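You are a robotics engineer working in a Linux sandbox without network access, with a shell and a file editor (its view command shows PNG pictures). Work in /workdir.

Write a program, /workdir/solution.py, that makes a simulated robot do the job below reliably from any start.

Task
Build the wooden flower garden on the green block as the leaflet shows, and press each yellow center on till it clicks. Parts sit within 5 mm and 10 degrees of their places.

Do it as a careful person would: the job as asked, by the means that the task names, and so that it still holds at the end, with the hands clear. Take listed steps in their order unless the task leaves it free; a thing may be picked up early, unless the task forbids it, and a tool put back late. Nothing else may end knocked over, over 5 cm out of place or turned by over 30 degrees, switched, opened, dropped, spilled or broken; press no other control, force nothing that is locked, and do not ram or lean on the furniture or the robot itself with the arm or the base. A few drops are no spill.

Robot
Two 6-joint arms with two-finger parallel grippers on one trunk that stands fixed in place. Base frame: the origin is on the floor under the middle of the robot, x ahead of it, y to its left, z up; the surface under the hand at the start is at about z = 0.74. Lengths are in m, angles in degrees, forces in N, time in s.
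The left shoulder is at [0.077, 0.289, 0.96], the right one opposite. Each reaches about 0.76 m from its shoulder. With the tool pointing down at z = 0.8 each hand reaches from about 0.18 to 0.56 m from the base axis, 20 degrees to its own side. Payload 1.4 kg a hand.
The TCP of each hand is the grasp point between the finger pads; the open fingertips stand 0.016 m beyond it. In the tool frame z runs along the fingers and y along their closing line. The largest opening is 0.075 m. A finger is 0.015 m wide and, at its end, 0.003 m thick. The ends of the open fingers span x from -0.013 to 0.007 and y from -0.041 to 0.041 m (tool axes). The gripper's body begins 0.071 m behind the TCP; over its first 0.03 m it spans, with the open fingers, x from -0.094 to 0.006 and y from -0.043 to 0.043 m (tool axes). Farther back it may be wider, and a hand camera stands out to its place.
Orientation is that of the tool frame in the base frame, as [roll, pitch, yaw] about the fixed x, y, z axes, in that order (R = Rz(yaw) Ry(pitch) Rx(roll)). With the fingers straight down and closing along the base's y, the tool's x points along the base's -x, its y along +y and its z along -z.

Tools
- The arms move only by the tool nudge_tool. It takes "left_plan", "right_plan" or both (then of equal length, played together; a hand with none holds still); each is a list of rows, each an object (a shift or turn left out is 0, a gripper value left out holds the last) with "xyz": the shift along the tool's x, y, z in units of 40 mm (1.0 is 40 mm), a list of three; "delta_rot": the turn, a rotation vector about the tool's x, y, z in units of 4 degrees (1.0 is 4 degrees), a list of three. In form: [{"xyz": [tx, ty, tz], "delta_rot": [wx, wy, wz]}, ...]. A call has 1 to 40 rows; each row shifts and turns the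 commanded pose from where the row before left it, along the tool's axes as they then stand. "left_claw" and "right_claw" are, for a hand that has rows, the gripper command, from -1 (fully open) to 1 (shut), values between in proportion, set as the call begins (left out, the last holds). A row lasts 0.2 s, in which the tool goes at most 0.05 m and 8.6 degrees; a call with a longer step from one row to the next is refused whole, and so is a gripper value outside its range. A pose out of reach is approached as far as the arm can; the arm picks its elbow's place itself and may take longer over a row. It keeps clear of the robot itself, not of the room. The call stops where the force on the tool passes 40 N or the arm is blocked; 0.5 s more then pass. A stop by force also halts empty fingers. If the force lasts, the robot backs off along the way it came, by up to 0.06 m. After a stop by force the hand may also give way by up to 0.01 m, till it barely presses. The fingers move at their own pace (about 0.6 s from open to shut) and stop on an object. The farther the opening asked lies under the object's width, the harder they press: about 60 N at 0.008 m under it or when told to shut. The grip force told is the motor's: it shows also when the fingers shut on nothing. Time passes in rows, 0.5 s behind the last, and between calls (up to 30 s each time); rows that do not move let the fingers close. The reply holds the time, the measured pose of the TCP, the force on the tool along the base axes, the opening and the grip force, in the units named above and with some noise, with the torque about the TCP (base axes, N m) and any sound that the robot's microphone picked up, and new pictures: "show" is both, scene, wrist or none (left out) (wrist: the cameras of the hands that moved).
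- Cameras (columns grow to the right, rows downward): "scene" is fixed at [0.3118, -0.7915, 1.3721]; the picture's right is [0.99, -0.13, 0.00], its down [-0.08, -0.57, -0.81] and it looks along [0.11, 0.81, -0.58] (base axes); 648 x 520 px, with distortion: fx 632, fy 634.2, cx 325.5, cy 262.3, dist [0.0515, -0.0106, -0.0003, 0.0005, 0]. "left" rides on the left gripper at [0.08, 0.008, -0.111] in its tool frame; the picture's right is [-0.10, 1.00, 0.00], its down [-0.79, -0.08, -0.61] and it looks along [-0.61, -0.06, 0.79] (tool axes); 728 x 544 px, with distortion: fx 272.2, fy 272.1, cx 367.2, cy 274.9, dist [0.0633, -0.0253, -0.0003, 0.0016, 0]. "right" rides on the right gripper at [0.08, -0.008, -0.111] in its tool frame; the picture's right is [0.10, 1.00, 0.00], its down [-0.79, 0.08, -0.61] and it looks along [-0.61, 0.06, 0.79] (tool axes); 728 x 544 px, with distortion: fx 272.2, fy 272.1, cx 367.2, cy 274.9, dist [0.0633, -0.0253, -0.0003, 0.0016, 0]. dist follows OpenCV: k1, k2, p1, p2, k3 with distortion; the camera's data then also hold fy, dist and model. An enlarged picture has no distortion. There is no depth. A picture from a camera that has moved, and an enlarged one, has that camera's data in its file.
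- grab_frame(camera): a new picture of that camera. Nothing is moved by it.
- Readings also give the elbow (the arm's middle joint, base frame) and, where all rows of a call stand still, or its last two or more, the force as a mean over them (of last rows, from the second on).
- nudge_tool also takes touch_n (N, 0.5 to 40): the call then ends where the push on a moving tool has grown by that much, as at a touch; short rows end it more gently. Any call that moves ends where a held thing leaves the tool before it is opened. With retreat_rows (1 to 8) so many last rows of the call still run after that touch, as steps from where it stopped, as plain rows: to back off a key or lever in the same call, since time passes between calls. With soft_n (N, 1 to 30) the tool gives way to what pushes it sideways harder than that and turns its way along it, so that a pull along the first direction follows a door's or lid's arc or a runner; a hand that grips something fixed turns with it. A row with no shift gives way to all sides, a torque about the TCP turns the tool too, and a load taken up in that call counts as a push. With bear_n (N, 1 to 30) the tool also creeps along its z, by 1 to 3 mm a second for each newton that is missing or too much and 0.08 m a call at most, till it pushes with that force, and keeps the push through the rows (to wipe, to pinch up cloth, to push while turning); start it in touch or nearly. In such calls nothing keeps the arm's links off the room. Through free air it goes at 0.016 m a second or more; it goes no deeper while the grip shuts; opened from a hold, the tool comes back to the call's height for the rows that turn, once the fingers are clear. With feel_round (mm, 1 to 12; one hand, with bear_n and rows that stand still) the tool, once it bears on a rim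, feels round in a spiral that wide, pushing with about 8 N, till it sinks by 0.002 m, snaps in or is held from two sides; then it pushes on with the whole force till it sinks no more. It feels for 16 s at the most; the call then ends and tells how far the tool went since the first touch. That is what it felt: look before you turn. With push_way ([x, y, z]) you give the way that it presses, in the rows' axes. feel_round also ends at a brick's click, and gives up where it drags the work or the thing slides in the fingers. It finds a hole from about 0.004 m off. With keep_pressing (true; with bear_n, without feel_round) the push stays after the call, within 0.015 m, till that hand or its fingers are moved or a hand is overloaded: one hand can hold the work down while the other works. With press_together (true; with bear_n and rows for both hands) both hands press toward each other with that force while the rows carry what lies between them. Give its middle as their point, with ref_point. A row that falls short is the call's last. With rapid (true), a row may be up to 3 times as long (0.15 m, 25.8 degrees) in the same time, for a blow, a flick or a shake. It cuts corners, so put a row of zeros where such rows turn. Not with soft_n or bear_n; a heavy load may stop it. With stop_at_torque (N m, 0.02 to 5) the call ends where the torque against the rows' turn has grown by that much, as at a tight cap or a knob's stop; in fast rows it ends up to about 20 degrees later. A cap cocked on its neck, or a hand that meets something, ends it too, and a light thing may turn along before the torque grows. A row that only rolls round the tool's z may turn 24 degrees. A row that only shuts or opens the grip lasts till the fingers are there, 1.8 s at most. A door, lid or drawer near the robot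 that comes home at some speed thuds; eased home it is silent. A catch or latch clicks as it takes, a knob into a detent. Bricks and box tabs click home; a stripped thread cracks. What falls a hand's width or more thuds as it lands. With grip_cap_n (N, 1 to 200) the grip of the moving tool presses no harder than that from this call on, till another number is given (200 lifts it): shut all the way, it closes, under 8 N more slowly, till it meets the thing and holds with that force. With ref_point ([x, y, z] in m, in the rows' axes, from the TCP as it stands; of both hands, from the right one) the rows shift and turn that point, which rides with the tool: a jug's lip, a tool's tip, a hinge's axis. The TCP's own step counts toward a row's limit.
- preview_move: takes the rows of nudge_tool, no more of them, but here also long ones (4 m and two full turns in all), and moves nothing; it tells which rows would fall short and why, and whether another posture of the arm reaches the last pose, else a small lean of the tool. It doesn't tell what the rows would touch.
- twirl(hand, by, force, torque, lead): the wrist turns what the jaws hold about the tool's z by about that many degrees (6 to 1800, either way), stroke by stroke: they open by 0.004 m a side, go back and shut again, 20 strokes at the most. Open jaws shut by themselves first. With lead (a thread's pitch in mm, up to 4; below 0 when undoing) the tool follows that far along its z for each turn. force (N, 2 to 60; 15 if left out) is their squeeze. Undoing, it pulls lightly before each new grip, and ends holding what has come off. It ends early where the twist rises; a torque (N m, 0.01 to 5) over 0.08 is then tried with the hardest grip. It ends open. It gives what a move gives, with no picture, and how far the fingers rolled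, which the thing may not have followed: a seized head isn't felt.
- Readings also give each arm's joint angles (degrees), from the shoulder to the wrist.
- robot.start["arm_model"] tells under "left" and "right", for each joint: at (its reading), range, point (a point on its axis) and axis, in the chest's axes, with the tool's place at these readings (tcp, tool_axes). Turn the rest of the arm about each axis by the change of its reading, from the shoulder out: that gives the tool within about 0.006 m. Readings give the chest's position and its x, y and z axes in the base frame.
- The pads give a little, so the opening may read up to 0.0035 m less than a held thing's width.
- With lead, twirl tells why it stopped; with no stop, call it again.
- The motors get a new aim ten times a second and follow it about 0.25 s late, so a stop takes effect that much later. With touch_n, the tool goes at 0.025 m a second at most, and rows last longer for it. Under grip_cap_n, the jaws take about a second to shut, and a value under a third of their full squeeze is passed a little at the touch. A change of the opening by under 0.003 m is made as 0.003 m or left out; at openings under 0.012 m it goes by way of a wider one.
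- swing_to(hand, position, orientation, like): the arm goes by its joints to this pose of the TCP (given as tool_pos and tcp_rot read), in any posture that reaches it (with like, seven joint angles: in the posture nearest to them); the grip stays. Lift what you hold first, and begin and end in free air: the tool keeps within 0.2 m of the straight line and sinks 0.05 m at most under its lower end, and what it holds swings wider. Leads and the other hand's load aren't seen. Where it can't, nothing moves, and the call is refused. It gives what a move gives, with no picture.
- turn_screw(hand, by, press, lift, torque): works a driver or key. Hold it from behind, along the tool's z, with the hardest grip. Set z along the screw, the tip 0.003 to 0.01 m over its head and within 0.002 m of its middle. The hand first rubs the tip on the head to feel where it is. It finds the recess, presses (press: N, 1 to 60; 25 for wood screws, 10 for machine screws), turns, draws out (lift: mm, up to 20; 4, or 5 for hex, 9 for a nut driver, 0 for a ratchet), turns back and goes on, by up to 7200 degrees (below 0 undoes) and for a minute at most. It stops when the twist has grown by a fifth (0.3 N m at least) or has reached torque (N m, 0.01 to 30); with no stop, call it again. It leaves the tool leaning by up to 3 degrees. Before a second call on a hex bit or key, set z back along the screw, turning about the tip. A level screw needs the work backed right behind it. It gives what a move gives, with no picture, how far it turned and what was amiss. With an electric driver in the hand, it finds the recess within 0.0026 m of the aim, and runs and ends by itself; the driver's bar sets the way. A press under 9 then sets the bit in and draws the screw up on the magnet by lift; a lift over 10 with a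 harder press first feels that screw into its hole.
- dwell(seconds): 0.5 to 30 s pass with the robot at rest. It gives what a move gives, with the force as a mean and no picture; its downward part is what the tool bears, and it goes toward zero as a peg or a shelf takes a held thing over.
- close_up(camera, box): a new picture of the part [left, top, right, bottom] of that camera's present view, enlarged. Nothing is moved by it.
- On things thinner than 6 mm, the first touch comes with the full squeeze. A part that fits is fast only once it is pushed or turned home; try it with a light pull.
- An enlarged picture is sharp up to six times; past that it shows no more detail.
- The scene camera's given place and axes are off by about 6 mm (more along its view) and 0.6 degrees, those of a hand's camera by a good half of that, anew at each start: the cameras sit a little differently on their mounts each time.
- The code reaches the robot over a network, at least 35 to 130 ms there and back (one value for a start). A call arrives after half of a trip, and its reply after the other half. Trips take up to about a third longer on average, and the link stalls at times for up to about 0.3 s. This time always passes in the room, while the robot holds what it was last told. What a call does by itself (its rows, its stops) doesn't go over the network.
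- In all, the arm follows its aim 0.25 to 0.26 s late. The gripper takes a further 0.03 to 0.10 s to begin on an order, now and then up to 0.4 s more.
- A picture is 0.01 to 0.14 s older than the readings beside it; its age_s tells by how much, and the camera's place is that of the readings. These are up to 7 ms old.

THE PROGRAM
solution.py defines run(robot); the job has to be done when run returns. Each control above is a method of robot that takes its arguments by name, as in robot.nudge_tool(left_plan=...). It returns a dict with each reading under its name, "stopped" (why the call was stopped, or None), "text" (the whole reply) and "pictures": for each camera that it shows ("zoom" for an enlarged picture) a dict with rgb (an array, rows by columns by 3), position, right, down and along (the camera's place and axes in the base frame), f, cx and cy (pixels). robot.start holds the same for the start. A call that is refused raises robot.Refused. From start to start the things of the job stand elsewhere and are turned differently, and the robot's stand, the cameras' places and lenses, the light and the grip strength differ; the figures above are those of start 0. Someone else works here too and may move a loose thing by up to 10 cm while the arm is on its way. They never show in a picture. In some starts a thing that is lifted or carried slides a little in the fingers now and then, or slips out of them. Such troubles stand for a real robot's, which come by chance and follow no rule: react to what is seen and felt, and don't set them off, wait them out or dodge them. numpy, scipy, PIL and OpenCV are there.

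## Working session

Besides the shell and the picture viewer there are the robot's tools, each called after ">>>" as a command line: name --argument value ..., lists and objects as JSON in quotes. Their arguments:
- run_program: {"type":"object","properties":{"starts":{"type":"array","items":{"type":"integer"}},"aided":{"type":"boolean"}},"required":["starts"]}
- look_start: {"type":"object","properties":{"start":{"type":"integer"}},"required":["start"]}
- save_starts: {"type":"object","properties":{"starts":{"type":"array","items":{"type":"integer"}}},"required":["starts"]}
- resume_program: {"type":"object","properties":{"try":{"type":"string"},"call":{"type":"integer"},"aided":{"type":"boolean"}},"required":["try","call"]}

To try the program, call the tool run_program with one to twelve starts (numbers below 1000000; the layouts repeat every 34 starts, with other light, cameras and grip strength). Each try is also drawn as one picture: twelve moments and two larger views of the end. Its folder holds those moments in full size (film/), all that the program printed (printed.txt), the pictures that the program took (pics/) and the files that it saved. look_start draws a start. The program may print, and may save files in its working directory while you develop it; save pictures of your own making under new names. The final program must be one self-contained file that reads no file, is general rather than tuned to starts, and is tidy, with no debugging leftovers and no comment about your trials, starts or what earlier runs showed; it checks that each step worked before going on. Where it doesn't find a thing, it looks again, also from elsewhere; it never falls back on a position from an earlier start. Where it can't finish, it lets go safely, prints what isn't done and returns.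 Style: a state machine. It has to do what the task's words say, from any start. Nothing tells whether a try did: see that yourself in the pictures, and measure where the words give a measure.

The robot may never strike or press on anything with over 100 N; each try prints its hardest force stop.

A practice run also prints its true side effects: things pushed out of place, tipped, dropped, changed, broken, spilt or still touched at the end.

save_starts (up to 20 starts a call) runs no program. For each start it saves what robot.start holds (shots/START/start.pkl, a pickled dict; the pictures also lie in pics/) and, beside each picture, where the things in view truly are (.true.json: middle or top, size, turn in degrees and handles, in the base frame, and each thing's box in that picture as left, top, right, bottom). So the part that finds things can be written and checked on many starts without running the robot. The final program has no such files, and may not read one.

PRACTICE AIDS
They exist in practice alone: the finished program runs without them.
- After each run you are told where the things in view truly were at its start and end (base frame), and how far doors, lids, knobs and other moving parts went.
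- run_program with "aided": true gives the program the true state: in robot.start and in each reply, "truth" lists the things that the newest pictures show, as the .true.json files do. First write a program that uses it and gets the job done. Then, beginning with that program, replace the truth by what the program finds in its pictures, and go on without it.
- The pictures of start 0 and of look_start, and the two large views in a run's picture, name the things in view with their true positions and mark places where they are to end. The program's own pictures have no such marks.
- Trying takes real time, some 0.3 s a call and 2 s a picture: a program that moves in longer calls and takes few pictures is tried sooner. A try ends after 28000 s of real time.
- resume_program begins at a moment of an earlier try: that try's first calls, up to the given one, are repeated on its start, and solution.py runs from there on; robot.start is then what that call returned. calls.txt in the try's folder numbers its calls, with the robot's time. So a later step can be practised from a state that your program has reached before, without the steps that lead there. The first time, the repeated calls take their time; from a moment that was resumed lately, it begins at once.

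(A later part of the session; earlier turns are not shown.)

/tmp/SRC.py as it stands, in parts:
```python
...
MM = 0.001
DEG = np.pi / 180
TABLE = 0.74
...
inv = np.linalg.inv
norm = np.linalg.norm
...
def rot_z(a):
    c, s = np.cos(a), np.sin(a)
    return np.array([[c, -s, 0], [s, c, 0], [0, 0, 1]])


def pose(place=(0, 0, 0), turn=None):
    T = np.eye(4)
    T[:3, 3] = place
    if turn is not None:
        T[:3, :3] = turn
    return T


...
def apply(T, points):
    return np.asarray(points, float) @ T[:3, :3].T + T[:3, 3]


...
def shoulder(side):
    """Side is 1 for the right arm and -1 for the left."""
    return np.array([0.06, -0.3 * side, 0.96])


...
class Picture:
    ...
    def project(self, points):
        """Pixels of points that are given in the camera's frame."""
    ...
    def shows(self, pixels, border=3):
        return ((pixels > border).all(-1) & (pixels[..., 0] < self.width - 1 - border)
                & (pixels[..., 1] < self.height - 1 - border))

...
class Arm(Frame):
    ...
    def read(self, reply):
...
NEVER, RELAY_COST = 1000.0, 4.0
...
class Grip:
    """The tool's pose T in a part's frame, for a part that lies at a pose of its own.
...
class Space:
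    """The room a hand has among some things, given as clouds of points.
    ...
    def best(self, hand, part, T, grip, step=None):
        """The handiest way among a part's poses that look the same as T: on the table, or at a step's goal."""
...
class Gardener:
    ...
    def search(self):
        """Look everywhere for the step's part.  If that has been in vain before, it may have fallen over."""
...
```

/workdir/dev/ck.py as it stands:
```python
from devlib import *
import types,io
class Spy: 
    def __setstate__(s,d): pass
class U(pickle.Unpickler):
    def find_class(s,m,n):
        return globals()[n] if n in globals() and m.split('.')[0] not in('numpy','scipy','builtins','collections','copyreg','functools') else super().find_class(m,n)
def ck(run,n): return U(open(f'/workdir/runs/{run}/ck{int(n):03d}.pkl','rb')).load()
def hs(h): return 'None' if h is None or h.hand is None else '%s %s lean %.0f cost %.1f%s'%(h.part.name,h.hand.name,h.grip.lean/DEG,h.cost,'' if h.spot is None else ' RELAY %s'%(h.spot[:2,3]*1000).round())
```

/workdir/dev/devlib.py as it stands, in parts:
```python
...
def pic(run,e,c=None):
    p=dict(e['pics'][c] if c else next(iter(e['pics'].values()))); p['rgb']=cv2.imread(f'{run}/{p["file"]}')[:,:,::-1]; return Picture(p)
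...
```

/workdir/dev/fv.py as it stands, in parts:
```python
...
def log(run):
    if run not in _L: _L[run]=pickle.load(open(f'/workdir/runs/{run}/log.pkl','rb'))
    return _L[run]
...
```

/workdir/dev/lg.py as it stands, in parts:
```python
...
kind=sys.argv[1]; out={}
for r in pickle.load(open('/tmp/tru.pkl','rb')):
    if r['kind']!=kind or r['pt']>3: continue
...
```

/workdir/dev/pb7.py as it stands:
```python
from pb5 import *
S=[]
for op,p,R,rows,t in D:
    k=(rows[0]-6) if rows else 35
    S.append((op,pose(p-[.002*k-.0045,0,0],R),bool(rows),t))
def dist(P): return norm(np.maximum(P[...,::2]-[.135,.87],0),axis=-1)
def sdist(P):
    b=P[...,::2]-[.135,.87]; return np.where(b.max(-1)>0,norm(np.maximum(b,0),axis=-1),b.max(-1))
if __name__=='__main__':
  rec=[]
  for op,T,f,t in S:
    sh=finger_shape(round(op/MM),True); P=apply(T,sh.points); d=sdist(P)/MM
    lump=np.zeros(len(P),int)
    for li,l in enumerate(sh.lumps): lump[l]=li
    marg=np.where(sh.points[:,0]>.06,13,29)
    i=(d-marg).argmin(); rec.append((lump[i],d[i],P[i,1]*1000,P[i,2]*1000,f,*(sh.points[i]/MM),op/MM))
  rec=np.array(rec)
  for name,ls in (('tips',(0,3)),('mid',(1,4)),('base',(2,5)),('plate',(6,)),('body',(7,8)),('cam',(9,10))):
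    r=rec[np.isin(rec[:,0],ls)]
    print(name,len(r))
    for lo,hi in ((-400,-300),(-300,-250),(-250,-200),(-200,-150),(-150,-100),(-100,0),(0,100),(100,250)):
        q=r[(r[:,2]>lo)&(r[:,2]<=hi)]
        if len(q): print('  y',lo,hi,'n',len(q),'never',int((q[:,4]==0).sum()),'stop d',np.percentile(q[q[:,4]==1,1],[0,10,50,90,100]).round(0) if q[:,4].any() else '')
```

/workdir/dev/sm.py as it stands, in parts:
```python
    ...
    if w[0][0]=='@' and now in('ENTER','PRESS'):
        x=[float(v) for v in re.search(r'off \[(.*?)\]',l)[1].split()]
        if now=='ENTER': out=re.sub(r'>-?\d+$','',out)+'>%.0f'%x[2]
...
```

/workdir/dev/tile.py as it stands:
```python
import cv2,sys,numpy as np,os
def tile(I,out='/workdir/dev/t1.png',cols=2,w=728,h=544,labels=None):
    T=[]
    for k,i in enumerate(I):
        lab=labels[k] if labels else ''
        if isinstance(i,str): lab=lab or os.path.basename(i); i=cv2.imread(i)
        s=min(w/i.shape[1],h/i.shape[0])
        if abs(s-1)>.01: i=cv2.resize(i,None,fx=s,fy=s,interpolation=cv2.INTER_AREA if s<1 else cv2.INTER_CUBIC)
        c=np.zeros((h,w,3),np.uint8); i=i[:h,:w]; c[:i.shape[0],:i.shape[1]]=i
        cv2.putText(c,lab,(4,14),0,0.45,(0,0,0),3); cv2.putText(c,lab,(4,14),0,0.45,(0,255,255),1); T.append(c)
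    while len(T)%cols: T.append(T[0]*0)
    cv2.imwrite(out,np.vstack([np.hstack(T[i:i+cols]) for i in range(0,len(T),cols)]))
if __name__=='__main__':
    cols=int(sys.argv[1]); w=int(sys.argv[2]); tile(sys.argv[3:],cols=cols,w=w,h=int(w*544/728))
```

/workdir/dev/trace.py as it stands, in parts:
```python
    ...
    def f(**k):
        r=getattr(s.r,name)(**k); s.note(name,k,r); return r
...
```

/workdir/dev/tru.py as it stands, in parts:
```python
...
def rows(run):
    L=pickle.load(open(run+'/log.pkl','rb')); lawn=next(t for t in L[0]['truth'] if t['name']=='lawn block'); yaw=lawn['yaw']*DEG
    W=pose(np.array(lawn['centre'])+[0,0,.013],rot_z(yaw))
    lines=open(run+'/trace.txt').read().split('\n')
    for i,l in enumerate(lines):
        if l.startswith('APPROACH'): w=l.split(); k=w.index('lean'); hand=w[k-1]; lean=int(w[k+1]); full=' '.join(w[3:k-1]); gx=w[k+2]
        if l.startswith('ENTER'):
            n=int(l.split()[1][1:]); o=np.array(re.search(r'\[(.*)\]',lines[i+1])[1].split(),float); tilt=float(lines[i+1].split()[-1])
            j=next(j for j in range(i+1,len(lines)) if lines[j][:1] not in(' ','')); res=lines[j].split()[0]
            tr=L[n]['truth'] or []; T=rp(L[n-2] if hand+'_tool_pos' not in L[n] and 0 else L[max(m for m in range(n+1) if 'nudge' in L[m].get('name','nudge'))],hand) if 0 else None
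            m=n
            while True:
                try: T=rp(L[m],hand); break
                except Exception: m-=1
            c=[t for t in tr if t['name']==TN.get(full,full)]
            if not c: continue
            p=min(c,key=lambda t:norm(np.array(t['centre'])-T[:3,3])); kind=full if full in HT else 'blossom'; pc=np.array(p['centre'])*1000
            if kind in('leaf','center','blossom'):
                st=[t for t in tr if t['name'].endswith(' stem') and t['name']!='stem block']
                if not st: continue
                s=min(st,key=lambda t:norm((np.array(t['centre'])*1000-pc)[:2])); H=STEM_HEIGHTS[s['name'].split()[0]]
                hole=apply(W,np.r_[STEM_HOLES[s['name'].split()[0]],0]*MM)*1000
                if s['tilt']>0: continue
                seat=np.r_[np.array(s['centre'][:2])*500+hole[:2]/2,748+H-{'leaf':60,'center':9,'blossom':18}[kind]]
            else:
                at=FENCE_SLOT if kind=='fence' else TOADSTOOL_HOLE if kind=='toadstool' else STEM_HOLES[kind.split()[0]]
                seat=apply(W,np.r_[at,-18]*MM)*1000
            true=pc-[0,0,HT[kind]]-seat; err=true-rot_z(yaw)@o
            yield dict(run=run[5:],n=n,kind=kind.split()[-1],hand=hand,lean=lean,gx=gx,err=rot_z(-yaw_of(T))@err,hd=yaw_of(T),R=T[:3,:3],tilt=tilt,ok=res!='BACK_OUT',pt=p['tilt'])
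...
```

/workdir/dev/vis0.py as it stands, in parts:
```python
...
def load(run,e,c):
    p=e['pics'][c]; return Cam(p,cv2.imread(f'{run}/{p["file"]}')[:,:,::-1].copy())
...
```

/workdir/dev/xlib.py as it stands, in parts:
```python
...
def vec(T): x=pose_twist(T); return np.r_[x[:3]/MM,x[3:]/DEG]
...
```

View /workdir/dev/t1.png

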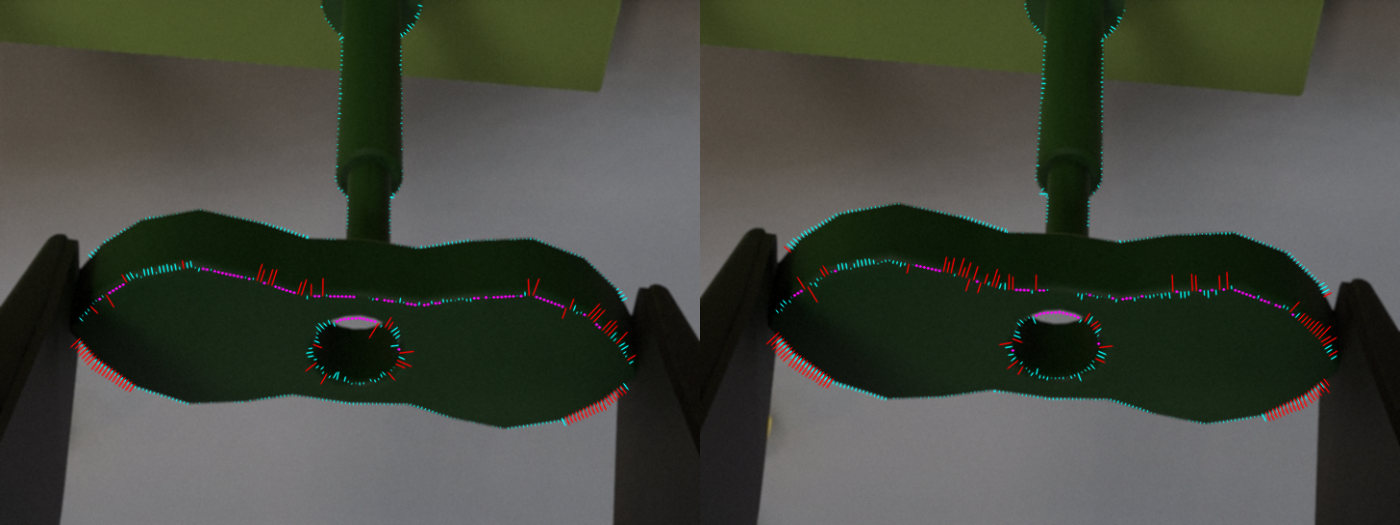

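```bash
cd /workdir && export OMP_NUM_THREADS=1; python3 - <<'EOF'
import sys; sys.path.insert(0,'/workdir/dev')
from fv import *
L=log('023_start13')
for n in (193,197,226,230,239,245):
    F={f['name']:f for f in L[n]['extra']['fits']}; w={f['name']:f for f in L[n-1]['extra']['fits']}
    P=pic('/workdir/runs/023_start13',L[n]); Pw=pic('/workdir/runs/023_start13',L[n-1])
    print(n,'rel',vec(inv(F['short stem']['T'])@F['leaf']['T']).round(1),'stem in lawn',vec(inv(w['lawn']['T'])@w['short stem']['T']).round(1),'cam in lawn',vec(inv(w['lawn']['T']))[:3].round(1),'leaf in cam',(F['leaf']['T'][:3,3]*1000).round(1))
EOF
```

```text
193 rel [ -0.80  15.00 119.00   0.50   0.50   0.40] stem in lawn [-74.70  28.30 -18.00  -0.30   0.00  -0.00] cam in lawn [-67.60 -59.10 222.30] leaf in cam [ -0.30 -14.80 158.90]
197 rel [  1.10  -0.10 106.00  -0.40   0.40  -0.20] stem in lawn [-74.70  28.30 -18.00  -0.40  -0.00  -0.00] cam in lawn [-66.90 -72.50 210.80] leaf in cam [ -0.20 -14.70 158.60]
226 rel [-14.70  15.10 117.80   0.40   0.20  -0.10] stem in lawn [-74.70  27.80 -18.10  -0.20   0.10  -0.00] cam in lawn [-83.30 -59.70 221.50] leaf in cam [ -0.20 -14.80 159.00]
230 rel [  1.10  -1.70 107.70  -0.30   0.10  -0.20] stem in lawn [-74.80  27.80 -18.10  -0.30   0.10  -0.00] cam in lawn [-68.40 -75.00 213.60] leaf in cam [ -0.30 -14.80 159.60]
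239 rel [ -1.40  -1.20 130.90  -0.30   0.30   0.50] stem in lawn [-74.90  27.80 -18.20  -0.30   0.10   0.00] cam in lawn [-69.50 -74.40 235.40] leaf in cam [ -0.30 -14.80 158.90]
245 rel [  0.80  -3.10 105.90  -0.20   0.20  -0.30] stem in lawn [-74.90  27.90 -18.00  -0.30   0.10  -0.00] cam in lawn [-68.80 -76.60 210.80] leaf in cam [ -0.30 -14.80 159.10]
```

```bash
cd /workdir && export OMP_NUM_THREADS=1; cat > dev/sh.py <<'EOF'
# tries at the leaf's shoulder
from devlib import *
import re
TR={(r['run'],r['n']):r for r in pickle.load(open('/tmp/tru.pkl','rb'))}
for run in sorted(sum((glob.glob('runs/'+p+'*') for p in sys.argv[1:]),[])):
    lines=open(run+'/trace.txt').read().split('\n'); out=[]
    for i,l in enumerate(lines):
        if l.startswith('APPROACH'): w=l.split(); k=w.index('lean'); name=w[k-2]; lean=int(w[k+1]); gx=abs(int(w[k+2][1:]))>9
        if l.startswith('ENTER') and name=='leaf':
            n=int(l.split()[1][1:]); j=next(j for j in range(i+1,len(lines)) if lines[j][:1] not in(' ',''))
            O=np.array([re.search(r'off \[(.*?)\]',x)[1].split() for x in lines[i+1:j]],float)
            blocked=sum((39.5<b[2]<42.8 and a[2]>b[2] and c[2]>b[2]) for a,b,c in zip(O,O[1:],np.r_[O[2:],[[0,0,99]]]))
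            r=TR.get((run[5:],n)); out.append('%d%s:%d%s(%s)'%(lean,'l'*gx,blocked,'X'*(lines[j][0]=='B'),'%.1f,%.1f'%tuple(r['err'][:2]) if r else ''))
    print(run[5:],' '.join(out))
EOF
python3 dev/sh.py 020 022 023
```

```text
020_start1 
020_start10 
020_start3 
020_start7 
022_start1 
022_start10 15:1(0.5,-0.0) 22:0(0.3,0.4) -17l:1(-1.2,-0.3)
022_start11 15:0() 8:0(0.4,-0.2) 15l:1(-0.3,-0.2)
022_start25 0:0(0.7,-0.1) 0:0(1.1,-0.5) 8:0X() 8:0()
022_start3 22:0(0.4,0.0) 8:0(0.5,0.2) 29:0(-0.2,-0.5)
022_start30 15:0(1.5,-0.0) 29:0(-0.1,-0.5) 15:1()
022_start4 15:2(0.6,0.6) 0:2(0.1,0.1) 15:1()
022_start8 22:2(0.2,0.1) 41l:0(-1.0,-0.6) 15:1(0.2,0.6)
023_start1 8:0(-0.1,-0.2) -8:0(0.6,0.2) 8:0(0.8,0.3)
023_start13 8:6X(0.9,0.8) 8:0X(3.9,-0.2) 8:0X(3.9,0.8) -8l:3(-0.2,0.3) 8:0(1.1,-0.5)
023_start21 -8:1(1.1,-0.1) 15:0(0.5,0.4) 8:0(0.2,0.4)
023_start30 15:2(2.1,0.8) 29:0(-0.5,-0.2) 29:0(0.4,-0.6)
023_start4 15:4(0.2,-0.3) 0:2(0.3,0.1) 15:0(0.6,-0.3)
023_start8 22:3(0.3,0.5) 41l:0(-1.9,-0.2) 41:10X(-2.6,-0.4) 41:0()
```

```bash
cd /workdir && export OMP_NUM_THREADS=1; rm -f dev/t1.png; cat > dev/q4.py <<'EOF'
from fv import *
xs=np.arange(120,200,1.); zs=np.arange(780,960,2.); tot=np.zeros((len(zs),len(xs))); k=0; ims=[]
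for run in ('023_start30','023_start4','023_start21','023_start1'):
    L=log(run); lawn=next(t for t in L[0]['truth'] if t['name']=='lawn block'); W=pose(np.array(lawn['centre'])+[0,0,.013],rot_z(lawn['yaw']*DEG))
    for n,e in enumerate(L):
        f=[f for f in e['extra'].get('fits',[]) if f['name']=='lawn' and f['ok']]
        if not f or next(iter(e['pics'].values()))['f']>300: continue
        C=W@inv(f[-1]['T'])
        if C[0,3]>.2 or C[2,3]<.9: continue
        P=pic('/workdir/runs/'+run,e); g=np.log(P.rgb.sum(2)+20); g=cv2.GaussianBlur(g,(0,0),1.); G=np.hypot(cv2.Sobel(g,-1,1,0),cv2.Sobel(g,-1,0,1))
        pts=np.stack(np.broadcast_arrays(xs[None,:,None],C[1,3]*1000+np.linspace(-60,60,25)[None,None],zs[:,None,None]),-1)*MM
        px=P.project(apply(inv(C),pts)); ok=P.shows(px); v=cv2.remap(G,np.float32(px.reshape(-1,25,2)),None,1).reshape(ok.shape)*ok
        v=np.minimum(np.median(v,2),.5); tot+=v; k+=1
        if run=='023_start30' and n in(407,414,411,2): ims.append(np.uint8(P.rgb[::2,::2,::-1]))
i,j=np.unravel_index(tot.argmax(),tot.shape); print(k,xs[j],zs[i],tot.max()/k)
im=cv2.resize(np.uint8(255*tot[::-1]/tot.max()),(640,720),interpolation=0)
cv2.imwrite('dev/t1.png',im)
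EOF
python3 dev/q4.py
```

```text
86 163.0 858.0 0.17820750161745522
```

View /workdir/dev/t1.png

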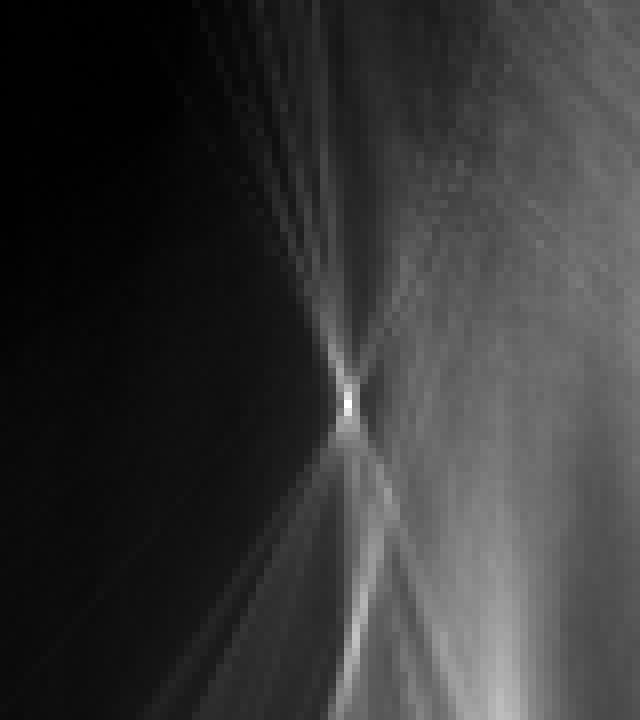

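```bash
cd /workdir && ls runs/021_start0 | head; head -c 2500 runs/021_start0/printed.txt; ls -t dev/*.py | head -30 | tr '\n' ' '
```

```text
calls.txt
film
film.png
pics
printed.txt
probe.pkl
solution.py
dev/q4.py dev/sh.py dev/lg.py dev/lf.py dev/tru.py dev/q3.py dev/q2.py dev/q1.py dev/trace.py dev/at.py dev/lagh.py dev/lagg.py dev/lagf.py dev/lagd.py dev/dx.py dev/pl5.py dev/pb10.py dev/pb9.py dev/ov2.py dev/ov.py dev/pb8.py dev/pl4.py dev/pb7.py dev/pb6.py dev/pb5.py dev/e10.py dev/t.py dev/pl1.py dev/sm.py dev/ft.py 
```

```bash
cd /workdir && tail -40 runs/021_start0/solution.py | cut -c1-200; head -30 dev/pb10.py | cut -c1-220; head -30 dev/ov2.py | cut -c1-220
```

```text
    """dev wrapper: logs all calls (pictures as files)"""
    def __init__(s,robot): s.r=robot; s.start=robot.start; s.Refused=robot.Refused; s.tag=''; s.note('start',{},robot.start)
    def note(s,name,k,r):
        e={a:b for a,b in r.items() if a!='pictures'}
        e['pics']={c:dict(p) for c,p in r.get('pictures',{}).items()}
        for c,p in e['pics'].items():
            p['file']=f'i{len(LOG):03d}_{c}.png'; cv2.imwrite(p['file'],p.pop('rgb')[:,:,::-1],[16,1])
        e.update(call=name,kw=k,tag=s.tag,extra={}); LOG.append(e)
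    def dump(s): pickle.dump(LOG,open('log.pkl','wb'))
    def __getattr__(s,name):
        def f(**k):
            r=getattr(s.r,name)(**k); s.note(name,k,r); return r
        return f
def truth(reply):
    T={}
    for t in reply.get('truth',[]): T.setdefault(t['name'],[]).append(t)
    return T
np.set_printoptions(precision=2,suppress=True,linewidth=170,sign=' ',floatmode='fixed')
def vec(T): x=pose_twist(T); return np.r_[x[:3]/MM,x[3:]/DEG]
def sig(c): s=np.sqrt(np.abs(np.diag(c))); return np.r_[s[:3]/MM,s[3:]/DEG]
def run(robot):
    B=Belief(); A={h:Arm(robot,B,h) for h in('right','left')}
    rng=np.random.default_rng(5); out=[]
    A['left'].follow([inverse(pose([.26,.38,1.04],tool_turn(0,15*DEG)),-1)],.04,True)
    a=A['right']; a.follow([inverse(pose([.36,-.15,.93],tool_turn(0.3,15*DEG)),1)],.04,True)
    for op in (15,30,45,72):
        a.send([],5,right_claw=1-2*op/75); k=0; sh=finger_shape(op,True)
        while k<220:
            p=np.array([.3,rng.uniform(-.3,.15),rng.choice([.76,.76,.80,rng.uniform(.76,.88)])])
            R=tool_turn(rng.uniform(-180,180)*DEG,rng.uniform(-40,45)*DEG)
            while body_gap(sh,pose(p,R))>.022 and p[0]>.14: p[0]-=.002
            if body_gap(sh,pose(p,R))<.018 or p[0]<.15: continue
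            q=inverse(pose(p,R),1); q2=inverse(pose(p-[.05,0,0],R),1)
            if leeway(q)<2*DEG or leeway(q2)<0: continue
            k+=1; rows=[]; at=a.aim; q0=inverse(at,1); qq=inverse(pose(p+[.03,0,.03],R),1); qq=q if qq is None else qq
            for n in [forward(q0+(qq-q0)*s,1) for s in np.linspace(0,1,6)[1:]]+[pose(p-[.002*i,0,0],R) for i in range(35)]:
                st=pose_twist(inv(at)@n); at=n
                rows.append({'xyz':(st[:3]/.04).tolist(),'delta_rot':(st[3:]/(4*DEG)).tolist()})
            out.append((a.opening,p,R,robot.preview_move(right_plan=rows)['text']))
    pickle.dump(out,open('probe.pkl','wb'))
from pb7 import *
def edges(pts):
    h=ConvexHull(pts); return np.vstack([np.linspace(h.points[s[a]],h.points[s[b]],12) for s in h.simplices for a,b in((0,1),(1,2),(0,2))])
def model(op,kind):
    sh=finger_shape(op,False); L=[h.points for h in sh.hulls]
    wide=max(op/2+25,43)
    if kind==0: L+=[box((-94,8),(-wide,wide),(-72,-56))*MM,box((-94, 6), (-43, 43), (-101, -72))*MM]
    if kind==1: L+=[box((-94,8),(-op/2-25,op/2+25),(-72,-56))*MM,box((-94, 6), (-43, 43), (-101, -71))*MM]
    if kind==2: L+=[box((-94, 6), (-43, 43), (-101, -71))*MM]
    if kind==3: L+=[box((-94,8),(-op/2-25,op/2+25),(-72,-56))*MM,box((-94, 6), (-43, 43), (-85, -71))*MM,box((-80, -10), (-32, 32), (-120, -71))*MM]
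    return np.unique(np.vstack([edges(l) for l in L]).round(4),axis=0)
for kind in range(4):
  for o in (15,30,45,72):
    P=model(o,kind)
    d=np.array([norm(np.maximum(apply(T,P)[:,::2]-[.15,.86],0),axis=1).min() for op,T,f,t in S if f and 'tool turned' not in t and abs(op/MM-o)<3])/MM
    print(kind,o,len(d),'hist',np.histogram(d,[-1,4,8,10,12,14,16,18,20,24,50])[0])
print()
for o in (15,30):
 for w in (43,40,37,34,31):
  for x1 in (6,):
    sh=finger_shape(o,False); L=[h.points for h in sh.hulls]+[box((-94,8),(-o/2-25,o/2+25),(-72,-56))*MM,box((-94, x1), (-w, w), (-101, -71))*MM]
    P=np.unique(np.vstack([edges(l) for l in L]).round(4),axis=0)
    d=np.array([norm(np.maximum(apply(T,P)[:,::2]-[.15,.86],0),axis=1).min() for op,T,f,t in S if f and 'tool turned' not in t and abs(op/MM-o)<3])/MM
    print(o,w,len(d),'hist',np.histogram(d,[-1,4,8,10,12,14,16,18,20,24,50])[0])
from devlib import *
st=pickle.load(open(f'shots/0/start.pkl','rb'))
P=Picture(st['pictures']['scene']); back=inv(P.told)
im=cv2.resize(np.uint8(P.rgb[:,:,::-1]),None,fx=2,fy=2,interpolation=cv2.INTER_CUBIC)
for x,z,c in ((.135,.87,(0,0,255)),(.155,.87,(0,255,255)),(.135,.74,(255,0,0)),(.15,.84,(0,255,0))):
    e=np.array([[x,y,z] for y in np.linspace(-.36,.36,20)]); px=(P.project(apply(back,e))+.5)*2
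    cv2.polylines(im,[np.int32(px)],False,c,1)
for y in(-.3,.3):
  for z in (.84,.87,.9,.96):
    cv2.circle(im,tuple(np.int32((P.project(apply(back,[[.06,y,z]]))[0]+.5)*2).tolist()),3,(255,0,255),-1)
cv2.imwrite('dev/t1.png',im[:, :800])
```

```bash
cd /workdir && export OMP_NUM_THREADS=1; cat > dev/q5.py <<'EOF'
from ck import *
import re
D=[]
for d in sorted(glob.glob('shots/*/')):
    fs=glob.glob(d+'pics/*scene*.true.json')
    if not fs: continue
    J=json.load(open(fs[0])); J=J if isinstance(J,list) else next(v for v in J.values() if isinstance(v,list))
    for t in J:
        if any(k in t['name'] for k in('leaf pair','blossom','center','toadstool')):
            c=np.array(t.get('centre',t.get('middle'))); D.append((min(norm((c-shoulder(s))[:2]) for s in(1,-1)),d[6:-1],t['name'][:5],c[0],c[1]))
D.sort(reverse=True); print(len(D),[(round(a,3),b,c,x,y) for a,b,c,x,y in D[:14]]); print('near',sorted((x,y,b,c) for a,b,c,x,y in D)[:10])
g=ck('023_start13',374); p=[p for p in g.things if p.name=='leaf' and not p.placed][0]; sp=Space([],np.array([[.8,0,TABLE]])); h=g.hands['left']
for name in('leaf','pink blossom','center','toadstool'):
  p=next(t for t in g.things if t.name==name); p.placed=False
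  for leans in ([41],[48],[53]):
    row=[]
    for yaw in range(0,90,15):
        r=.56
        while r<.75:
            T=pose([.06+r*np.cos(.4),.3-r*np.sin(.4),TABLE],rot_z(yaw*DEG-.4))
            if min(sp.best(h,p,T,Grip(hold,l*DEG,p.shape,T)).cost for hold in p.kind.holds for l in leans)>=NEVER: break
            r+=.005
        row.append(round(r-.005,3))
    print(name,leans,row)
EOF
python3 dev/q5.py | sed 's/np.float64//g'
```

```text
340 [((0.637), '8', 'leaf ', (0.63), (-0.016)), ((0.632), '10', 'red b', (0.635), (0.038)), ((0.628), '8', 'leaf ', (0.635), (0.047)), ((0.627), '16', 'leaf ', (0.655), (0.103)), ((0.625), '7', 'purpl', (0.615), (0.013)), ((0.621), '12', 'flowe', (0.655), (-0.121)), ((0.617), '26', 'woode', (0.671), (-0.386)), ((0.616), '12', 'leaf ', (0.612), (0.027)), ((0.609), '5', 'pink ', (0.645), (0.132)), ((0.605), '18', 'flowe', (0.656), (-0.198)), ((0.602), '26', 'purpl', (0.589), (0.012)), ((0.6), '7', 'red b', (0.635), (0.127)), ((0.6), '23', 'pink ', (0.637), (0.136)), ((0.597), '5', 'leaf ', (0.609), (-0.066))]
near [((0.185), (0.046), '30', 'flowe'), ((0.186), (0.083), '24', 'flowe'), ((0.186), (0.162), '25', 'leaf '), ((0.189), (-0.004), '4', 'flowe'), ((0.191), (-0.544), '1', 'leaf '), ((0.193), (-0.111), '27', 'flowe'), ((0.198), (-0.215), '11', 'flowe'), ((0.205), (0.123), '9', 'leaf '), ((0.207), (0.18), '24', 'flowe'), ((0.208), (0.024), '33', 'flowe')]
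leaf [41] [0.66, 0.655, 0.64, 0.61, 0.625, 0.64]
leaf [48] [0.685, 0.68, 0.665, 0.63, 0.65, 0.665]
leaf [53] [0.705, 0.7, 0.68, 0.645, 0.665, 0.68]
pink blossom [41] [0.625, 0.64, 0.645, 0.64, 0.625, 0.64]
pink blossom [48] [0.65, 0.665, 0.67, 0.665, 0.65, 0.665]
pink blossom [53] [0.665, 0.68, 0.69, 0.68, 0.665, 0.68]
center [41] [0.645, 0.645, 0.645, 0.645, 0.645, 0.645]
center [48] [0.67, 0.67, 0.67, 0.67, 0.67, 0.67]
center [53] [0.69, 0.69, 0.69, 0.69, 0.69, 0.69]
toadstool [41] [0.64, 0.64, 0.64, 0.64, 0.64, 0.64]
toadstool [48] [0.665, 0.665, 0.665, 0.665, 0.665, 0.665]
toadstool [53] [0.685, 0.685, 0.685, 0.685, 0.685, 0.685]
```

```bash
cd /workdir && wc -l src/*.py && cat src/a_geometry.py src/b_shapes.py
```

```text
   164 src/a_geometry.py
   161 src/b_shapes.py
   243 src/c_vision.py
    59 src/d_belief.py
   141 src/e_arm.py
   136 src/f_things.py
   211 src/g_sight.py
   337 src/h_plan.py
   128 src/i_crew.py
   484 src/j_machine.py
  2064 total
"""Builds the wooden flower garden on the green block, as its leaflet shows.

A state machine takes the parts in the leaflet's order.  Every part is found,
gripped, lined up and checked by fitting its known outline to the pictures of
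the hand cameras.  The green block doubles as the target that calibrates the
arms.  Lengths are in m and angles in radians; 4 x 4 matrices are poses.
"""
import collections
import functools
import itertools
import operator

import cv2
import numpy as np
from scipy.ndimage import gaussian_filter1d
from scipy.spatial import ConvexHull, cKDTree
from scipy.spatial.transform import Rotation

MM = 0.001
DEG = np.pi / 180
TABLE = 0.74
UP = np.array([0.0, 0.0, 1.0])
COST = operator.itemgetter(0)
inv = np.linalg.inv
norm = np.linalg.norm


# --------------------------------------------------------------------------
# Poses and the arms' kinematics
# --------------------------------------------------------------------------

def rot_x(a):
    c, s = np.cos(a), np.sin(a)
    return np.array([[1, 0, 0], [0, c, -s], [0, s, c]])


def rot_y(a):
    c, s = np.cos(a), np.sin(a)
    return np.array([[c, 0, s], [0, 1, 0], [-s, 0, c]])


def rot_z(a):
    c, s = np.cos(a), np.sin(a)
    return np.array([[c, -s, 0], [s, c, 0], [0, 0, 1]])


def pose(place=(0, 0, 0), turn=None):
    T = np.eye(4)
    T[:3, 3] = place
    if turn is not None:
        T[:3, :3] = turn
    return T


def twist_pose(x):
    """The pose of a shift x[:3] and a rotation vector x[3:]."""
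    return pose(x[:3], cv2.Rodrigues(np.array(x[3:6], float))[0])


def pose_twist(T):
    return np.r_[T[:3, 3], Rotation.from_matrix(T[:3, :3]).as_rotvec()]


def apply(T, points):
    return np.asarray(points, float) @ T[:3, :3].T + T[:3, 3]


def shifted(T, shift):
    return pose(T[:3, 3] + shift, T[:3, :3])


def yaw_of(T):
    return np.arctan2(T[1, 0], T[0, 0])


def tilt_of(T):
    return np.arccos(np.clip(T[2, 2], -1, 1))


def wrap(a, period=2 * np.pi):
    return (a + period / 2) % period - period / 2


def unit(v):
    return v / (norm(v, axis=-1, keepdims=True) + 1e-12)


def spread(shift, turn):
    """Covariance of a pose from its sigmas in mm and degrees, along its own axes."""
    return np.diag(np.r_[np.ones(3) * shift * MM, np.ones(3) * turn * DEG] ** 2)


def at_mm(x=0, y=0, z=0, yaw=0):
    return pose(np.array([x, y, z]) * MM, rot_z(yaw))


def carry(T):
    """The matrix that takes a frame's twist over to a second frame, at T within it."""
    R, p = T[:3, :3], T[:3, 3]
    A = np.zeros((6, 6))
    A[:3, :3] = A[3:, 3:] = R.T
    A[:3, 3:] = R.T @ np.cross(np.eye(3), p).T
    return A


def between(A, B, share):
    """The pose that share of the straight way from A to B."""
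    return A @ twist_pose(pose_twist(inv(A) @ B) * share)


def tool_turn(heading, lean):
    """Fingers down with the camera facing the heading, then leaned that way."""
    return rot_z(heading) @ rot_y(-lean) @ np.diag([-1.0, 1.0, -1.0])


HEEL, UPPER_ARM, FOREARM, ELBOW_BEND = 0.02, 0.264, 0.25224, 13.76 * DEG
WRIST, HAND, HAND_OFFSET = 0.0739, 0.1664, 0.044
JOINT_LOW = np.array([-75, -30, 26, -88, 15, -118]) * DEG
JOINT_HIGH = np.array([85, 112, 156, 88, 165, 118]) * DEG


def leeway(q):
    """How far the joint that is nearest to an end of its useful range is from it."""
    return -1.0 if q is None else min((q - JOINT_LOW).min(), (JOINT_HIGH - q).min())


def shoulder(side):
    """Side is 1 for the right arm and -1 for the left."""
    return np.array([0.06, -0.3 * side, 0.96])


def arm_chain(q, side):
    """Places of shoulder, elbow, wrist and hand root, and the tool's pose."""
    swing = rot_z(side * q[0])
    angles = np.cumsum(q[1:4]) - [0, ELBOW_BEND, 0]
    lengths = np.array([UPPER_ARM, FOREARM, WRIST])
    out = np.cumsum(np.r_[HEEL, lengths * np.sin(angles)])
    high = np.cumsum(np.r_[0, lengths * np.cos(angles)])
    joints = shoulder(side) + np.outer(out, swing[:, 0]) + np.outer(high, UP)
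    R = swing @ rot_y(angles[2]) @ rot_x(side * (q[4] - np.pi / 2)) @ rot_z(side * q[5])
    return joints, pose(joints[3] + R @ [HAND_OFFSET, 0, HAND], R)


def forward(q, side):
    return arm_chain(q, side)[1]


def inverse(T, side):
    """Joint angles for a tool pose with the elbow up, or None out of reach."""
    R = T[:3, :3]
    root = T[:3, 3] - R @ [HAND_OFFSET, 0, HAND] - shoulder(side)
    swing = np.arctan2(root[1], root[0])
    M = rot_z(-swing) @ R
    pitch = np.arctan2(M[0, 2], M[2, 2]) % (2 * np.pi)
    out = np.hypot(root[0], root[1]) - HEEL - WRIST * np.sin(pitch)
    high = root[2] - WRIST * np.cos(pitch)
    k = (out ** 2 + high ** 2 - UPPER_ARM ** 2 - FOREARM ** 2) / (2 * UPPER_ARM * FOREARM)
    if abs(k) > 1:
        return None
    bend = np.arccos(k)
    lift = np.arctan2(out, high) - np.arctan2(FOREARM * np.sin(bend), UPPER_ARM + FOREARM * np.cos(bend))
    return np.array([side * swing, lift, bend + ELBOW_BEND, pitch - lift - bend - ELBOW_BEND,
                     np.pi / 2 - side * np.arcsin(M[1, 2]), side * np.arctan2(M[1, 0], M[1, 1])])


# --------------------------------------------------------------------------
# Shapes of the parts and of the hand, as unions of convex lumps (given in mm)
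# --------------------------------------------------------------------------

class Shape:
    """Lumps with a colour each.

    A shape with rims has a flat upper face with holes in it.  Ridges are points on edges that run along y.
    """

    def __init__(self, colours, lumps, rims=(), ridges=()):
        self.ridges = np.reshape(ridges, (-1, 3)) * MM
        pieces = [np.asarray(piece, float) * MM for piece in (*lumps, *rims)]
        self.points = np.vstack(pieces)
        numbers = np.split(np.arange(len(self.points)), np.cumsum([len(piece) for piece in pieces])[:-1])
        self.lumps, self.rims = numbers[:len(lumps)], numbers[len(lumps):]
        self.tops = [lump[self.points[lump, 2] == self.points[lump, 2].max()] for lump in self.lumps if rims]
        self.colours = [colours] * len(lumps) if isinstance(colours, str) else colours
        self.hulls = [ConvexHull(piece) for piece in pieces[:len(lumps)]]
        faces = [np.unique(hull.equations.round(6), axis=0) for hull in self.hulls]
        self.faces, self.firsts = np.vstack(faces), np.cumsum([0] + [len(f) for f in faces[:-1]])
        self.corners = self.points[::1 + len(self.points) // 150]
        self.middle = (self.points.min(0) + self.points.max(0)) / 2
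        self.radius = norm(self.points - self.middle, axis=1).max()

    def cloud(self):
        """Points spread over the surface."""
        triangles = np.vstack([hull.points[hull.simplices] for hull in self.hulls])
        shares = np.array([(i, j, 40 - i - j) for i in range(41) for j in range(41 - i)]) / 40
        points = np.vstack([self.points, (shares @ triangles).reshape(-1, 3)])
        cell = 9 * MM if self.radius > 0.1 else 5 * MM
        return points[np.unique(np.floor(points / cell), axis=0, return_index=True)[1]]

    @functools.lru_cache(maxsize=None)
    def core(self, colour):
        """Points a little way inside the lumps of a colour, towards their tops."""
        lumps = [self.points[lump] for lump, own in zip(self.lumps, self.colours) if own == colour]
        dice = np.random.default_rng(0)
        return np.vstack([dice.dirichlet(np.full(len(lump), 2.5 / len(lump)), 120 // len(lumps)) @ lump * 0.85
                          + lump.mean(0) * 0.15 for lump in lumps])

    def gap(self, points):
        """About how far the nearest of the points is from the shape; negative inside."""
        points = points[norm(points - self.middle, axis=1) < self.radius + 0.04]
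        if not len(points):
            return 0.04
        return np.maximum.reduceat(self.faces[:, :3] @ points.T + self.faces[:, 3:], self.firsts).min()

    def hides(self, eye, points, margin, colour=None):
        """Which points an eye cannot see for this shape, grown by a margin.

        Points of the shape's own colour cannot be made out in front of it either.
        """
        rays = (points - eye) * (4 if colour == self.colours[-1] else 1)
        hidden = norm(np.cross(unit(rays), self.middle - eye), axis=1) < self.radius + margin
        if hidden.any():
            rate = self.faces[:, :3] @ rays[hidden].T + 1e-12
            reach = (margin - self.faces[:, 3] - self.faces[:, :3] @ eye)[:, None] / rate
            enter = np.maximum.reduceat(np.where(rate < 0, reach, 0), self.firsts)
            leave = np.minimum.reduceat(np.where(rate > 0, reach, 1), self.firsts)
            hidden[hidden] = ((enter > 0) & (enter < np.minimum(leave, 1))).any(0)
        return hidden


def turned(profile, at=(0, 0), sides=32):
    """A solid of revolution from (radius, height) pairs."""
    a = np.arange(sides) * 2 * np.pi / sides
    return np.vstack([np.c_[at[0] + r * np.cos(a), at[1] + r * np.sin(a), np.full(sides, z)] for r, z in profile])


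def dome(radius, base, rise):
    return [(radius * np.cos(a), base + rise * np.sin(a)) for a in np.linspace(0, 85 * DEG, 7)]


def prism(corners, low, high):
    return np.array([(x, y, z) for z in (low, high) for x, y in corners], float)


def box(xs, ys, zs):
    return np.array(list(itertools.product(xs, ys, zs)), float)


def stem_shape(height):
    return Shape('green', [turned([(2.5, height - 18), (2.5, height - 1.1), (1.4, height)], sides=20),
                           turned([(3.2, 0), (4, 0.8), (4, height - 18.8), (3.2, height - 18)], sides=20),
                           turned([(7, height - 64), (7, height - 60)], sides=24)])


def blossom_shape(colour):
    petals = [turned([(9.5, 0), (9.5, 9)], (18 * np.cos(a), 18 * np.sin(a)), 24) for a in np.arange(6) * 60 * DEG]
    return Shape(colour, petals + [turned([(18.5, 0), (18.5, 9)], sides=12)], [turned([(2.85, 9)], sides=16)])


def leaf_shape():
    def lump(edge, sides):
        return [(side * (x - bevel * x / 30), flank * (y - bevel * np.sign(y)), z) for x, y in edge for side in sides
                for flank in (1, -1) for z, bevel in ((0, 0.5), (0.5, 0), (8.55, 0), (9.05, 0.5))]

    edge = [(29.95, 0), (27.3, 4.28), (23.14, 7.93), (17.13, 9.94), (10.98, 8.9), (6, 7.41), (0, 7.9)]
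    return Shape('green', [lump(edge[:6], [1]), lump(edge[:6], [-1]), lump(edge[5:], [1, -1])],
                 [turned([(4.56, 9)], sides=16)])


def fence_shape():
    picket = ((-6, 24), (6, 24), (6, 52), (0, 60), (-6, 52))
    pickets = [[(18 * k + x, y, z) for y in (-3, 3) for x, z in picket] for k in range(-3, 4)]
    tops = [(18 * k + x, z) for k in range(-3, 4) for x, z in picket[2:]] + [(-60, 0), (60, 0)] * 3
    return Shape('white', pickets + [box((-60, 60), (-3, 3), (0, 24)), box((-59, 59), (-2, 2), (39, 46))],
                 ridges=[(x, y, z) for x, z in tops for y in np.linspace(-2, 2, 6)])


# Cuts across a finger: z, x from and to, and its inner and outer face.
FINGER_CUTS = ((16, -4.7, 5.8, 0.2, 2.9), (14.7, -5.9, 6.8, 0.3, 3.1), (-12.5, -32.9, 7.5, 1.5, 6.2),
               (-28, -45.3, 7.4, 2.2, 12.8), (-53.8, -90.4, 7.4, 3.4, 24.9), (-62, -90.4, 7.4, 3.8, 24.9))


@functools.lru_cache(maxsize=None)
def finger_shape(opening, whole):
    """The fingers at an opening in mm, alone or with the whole hand and its camera."""
    def lump(cuts, side):
        return [(x, side * (opening / 2 + y), z) for z, *sizes in cuts for x in sizes[:2] for y in sizes[2:]]

    pieces = (FINGER_CUTS[:3], FINGER_CUTS[2:4], FINGER_CUTS[3:])
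    lumps = [lump(cuts, side) for side in (1, -1) for cuts in pieces]
    if opening < 12:  # all is black in the slit between them
        lumps.append([(x, y * opening / 2, z) for z, *sizes in FINGER_CUTS[1:4] for x in sizes[:2] for y in (-1, 1)])
    if whole:
        wide = opening / 2 + 25
        lumps += [box((-94, 8), (-wide, wide), (-72, -56)), box((-94, 6), (-41, 41), (-101, -71)),
                  box((-100, -12), (-32, 32), (-260, -101)), box((-12, 85), (-16, 16), (-132, -114)),
                  [(x, y, z) for x, z in ((70, -119), (90, -103), (83, -136), (103, -120)) for y in (-25, 25)]]
    return Shape('dark', lumps)


STEM_HOLES = {'short': (-75, 28), 'long': (0, 28), 'middling': (75, 28)}
STEM_HEIGHTS = {'short': 103, 'long': 168, 'middling': 133}
TOADSTOOL_HOLE, FENCE_SLOT = (76, -31), (-35, -35)
HOLDER_PLACES = {'fence': (0, -22), 'long stem': (-75, 22), 'short stem': (-25, 22), 'middling stem': (25, 22)}

LAWN = Shape('lawn', [box((-115, 115), (-55, 55), (-26, 0))],
             [turned([(4.25, 0)], hole, 16) for hole in STEM_HOLES.values()]
             + [turned([(5.2, 0)], TOADSTOOL_HOLE, 16), box((-60.6, 60.6), (-3.36, 3.36), (0,)) + [*FENCE_SLOT, 0]])
HOLES = Shape('green', [turned([(4.25, -0.2), (4.25, 0)], hole, 16) for hole in STEM_HOLES.values()])  # as dark as stems
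HOLDER = Shape('wood', [box((-100, 100), (-40, 40), (-24, 0))], [turned([(5.4, 0)], (75, 22), 16)])
CENTER = Shape('yellow', [turned([(9.2, 0), (9.5, 0.3)] + dome(9.5, 8.5, 8.7), sides=24)])
TOADSTOOL = Shape(['white', 'red'], [turned([(4.2, 0), (5, 0.8), (5, 34)], sides=20),
                                     turned([(15, 33.8)] + dome(16.15, 36.1, 17.5))])
SIGHTLINE = Shape('dark', [np.vstack([box((76, 84), (-10, 10), (-111,)), box((16, 36), (-12, 12), (-30,))])])
ARM_BASES = Shape('dark', [box((0, 135), (y - 70, y + 70), (860, 995)) for y in (-300, 300)])
TRUNK_PLATE = Shape('dark', [box((0, 162), (-240, 240), (824, 860))])
TRUNK = np.vstack([box(range(78, 151, 12), range(-240, 241, 12), (860,)),
                   box((150,), range(-240, 241, 12), (824, 836, 848))]) * MM


def body_gap(shape, told):
    """How much nearer to its own body the robot would let a hand come, from a pose that its readings tell."""
    corners = apply(told, shape.corners)
    beyond = corners[shape.corners[:, 0] < 0.02, ::2] - TRUNK.max(0)[::2]  # it does not mind the camera
    return min(norm(np.maximum(beyond, 0), axis=1).min() - 0.014, ARM_BASES.gap(corners))
```

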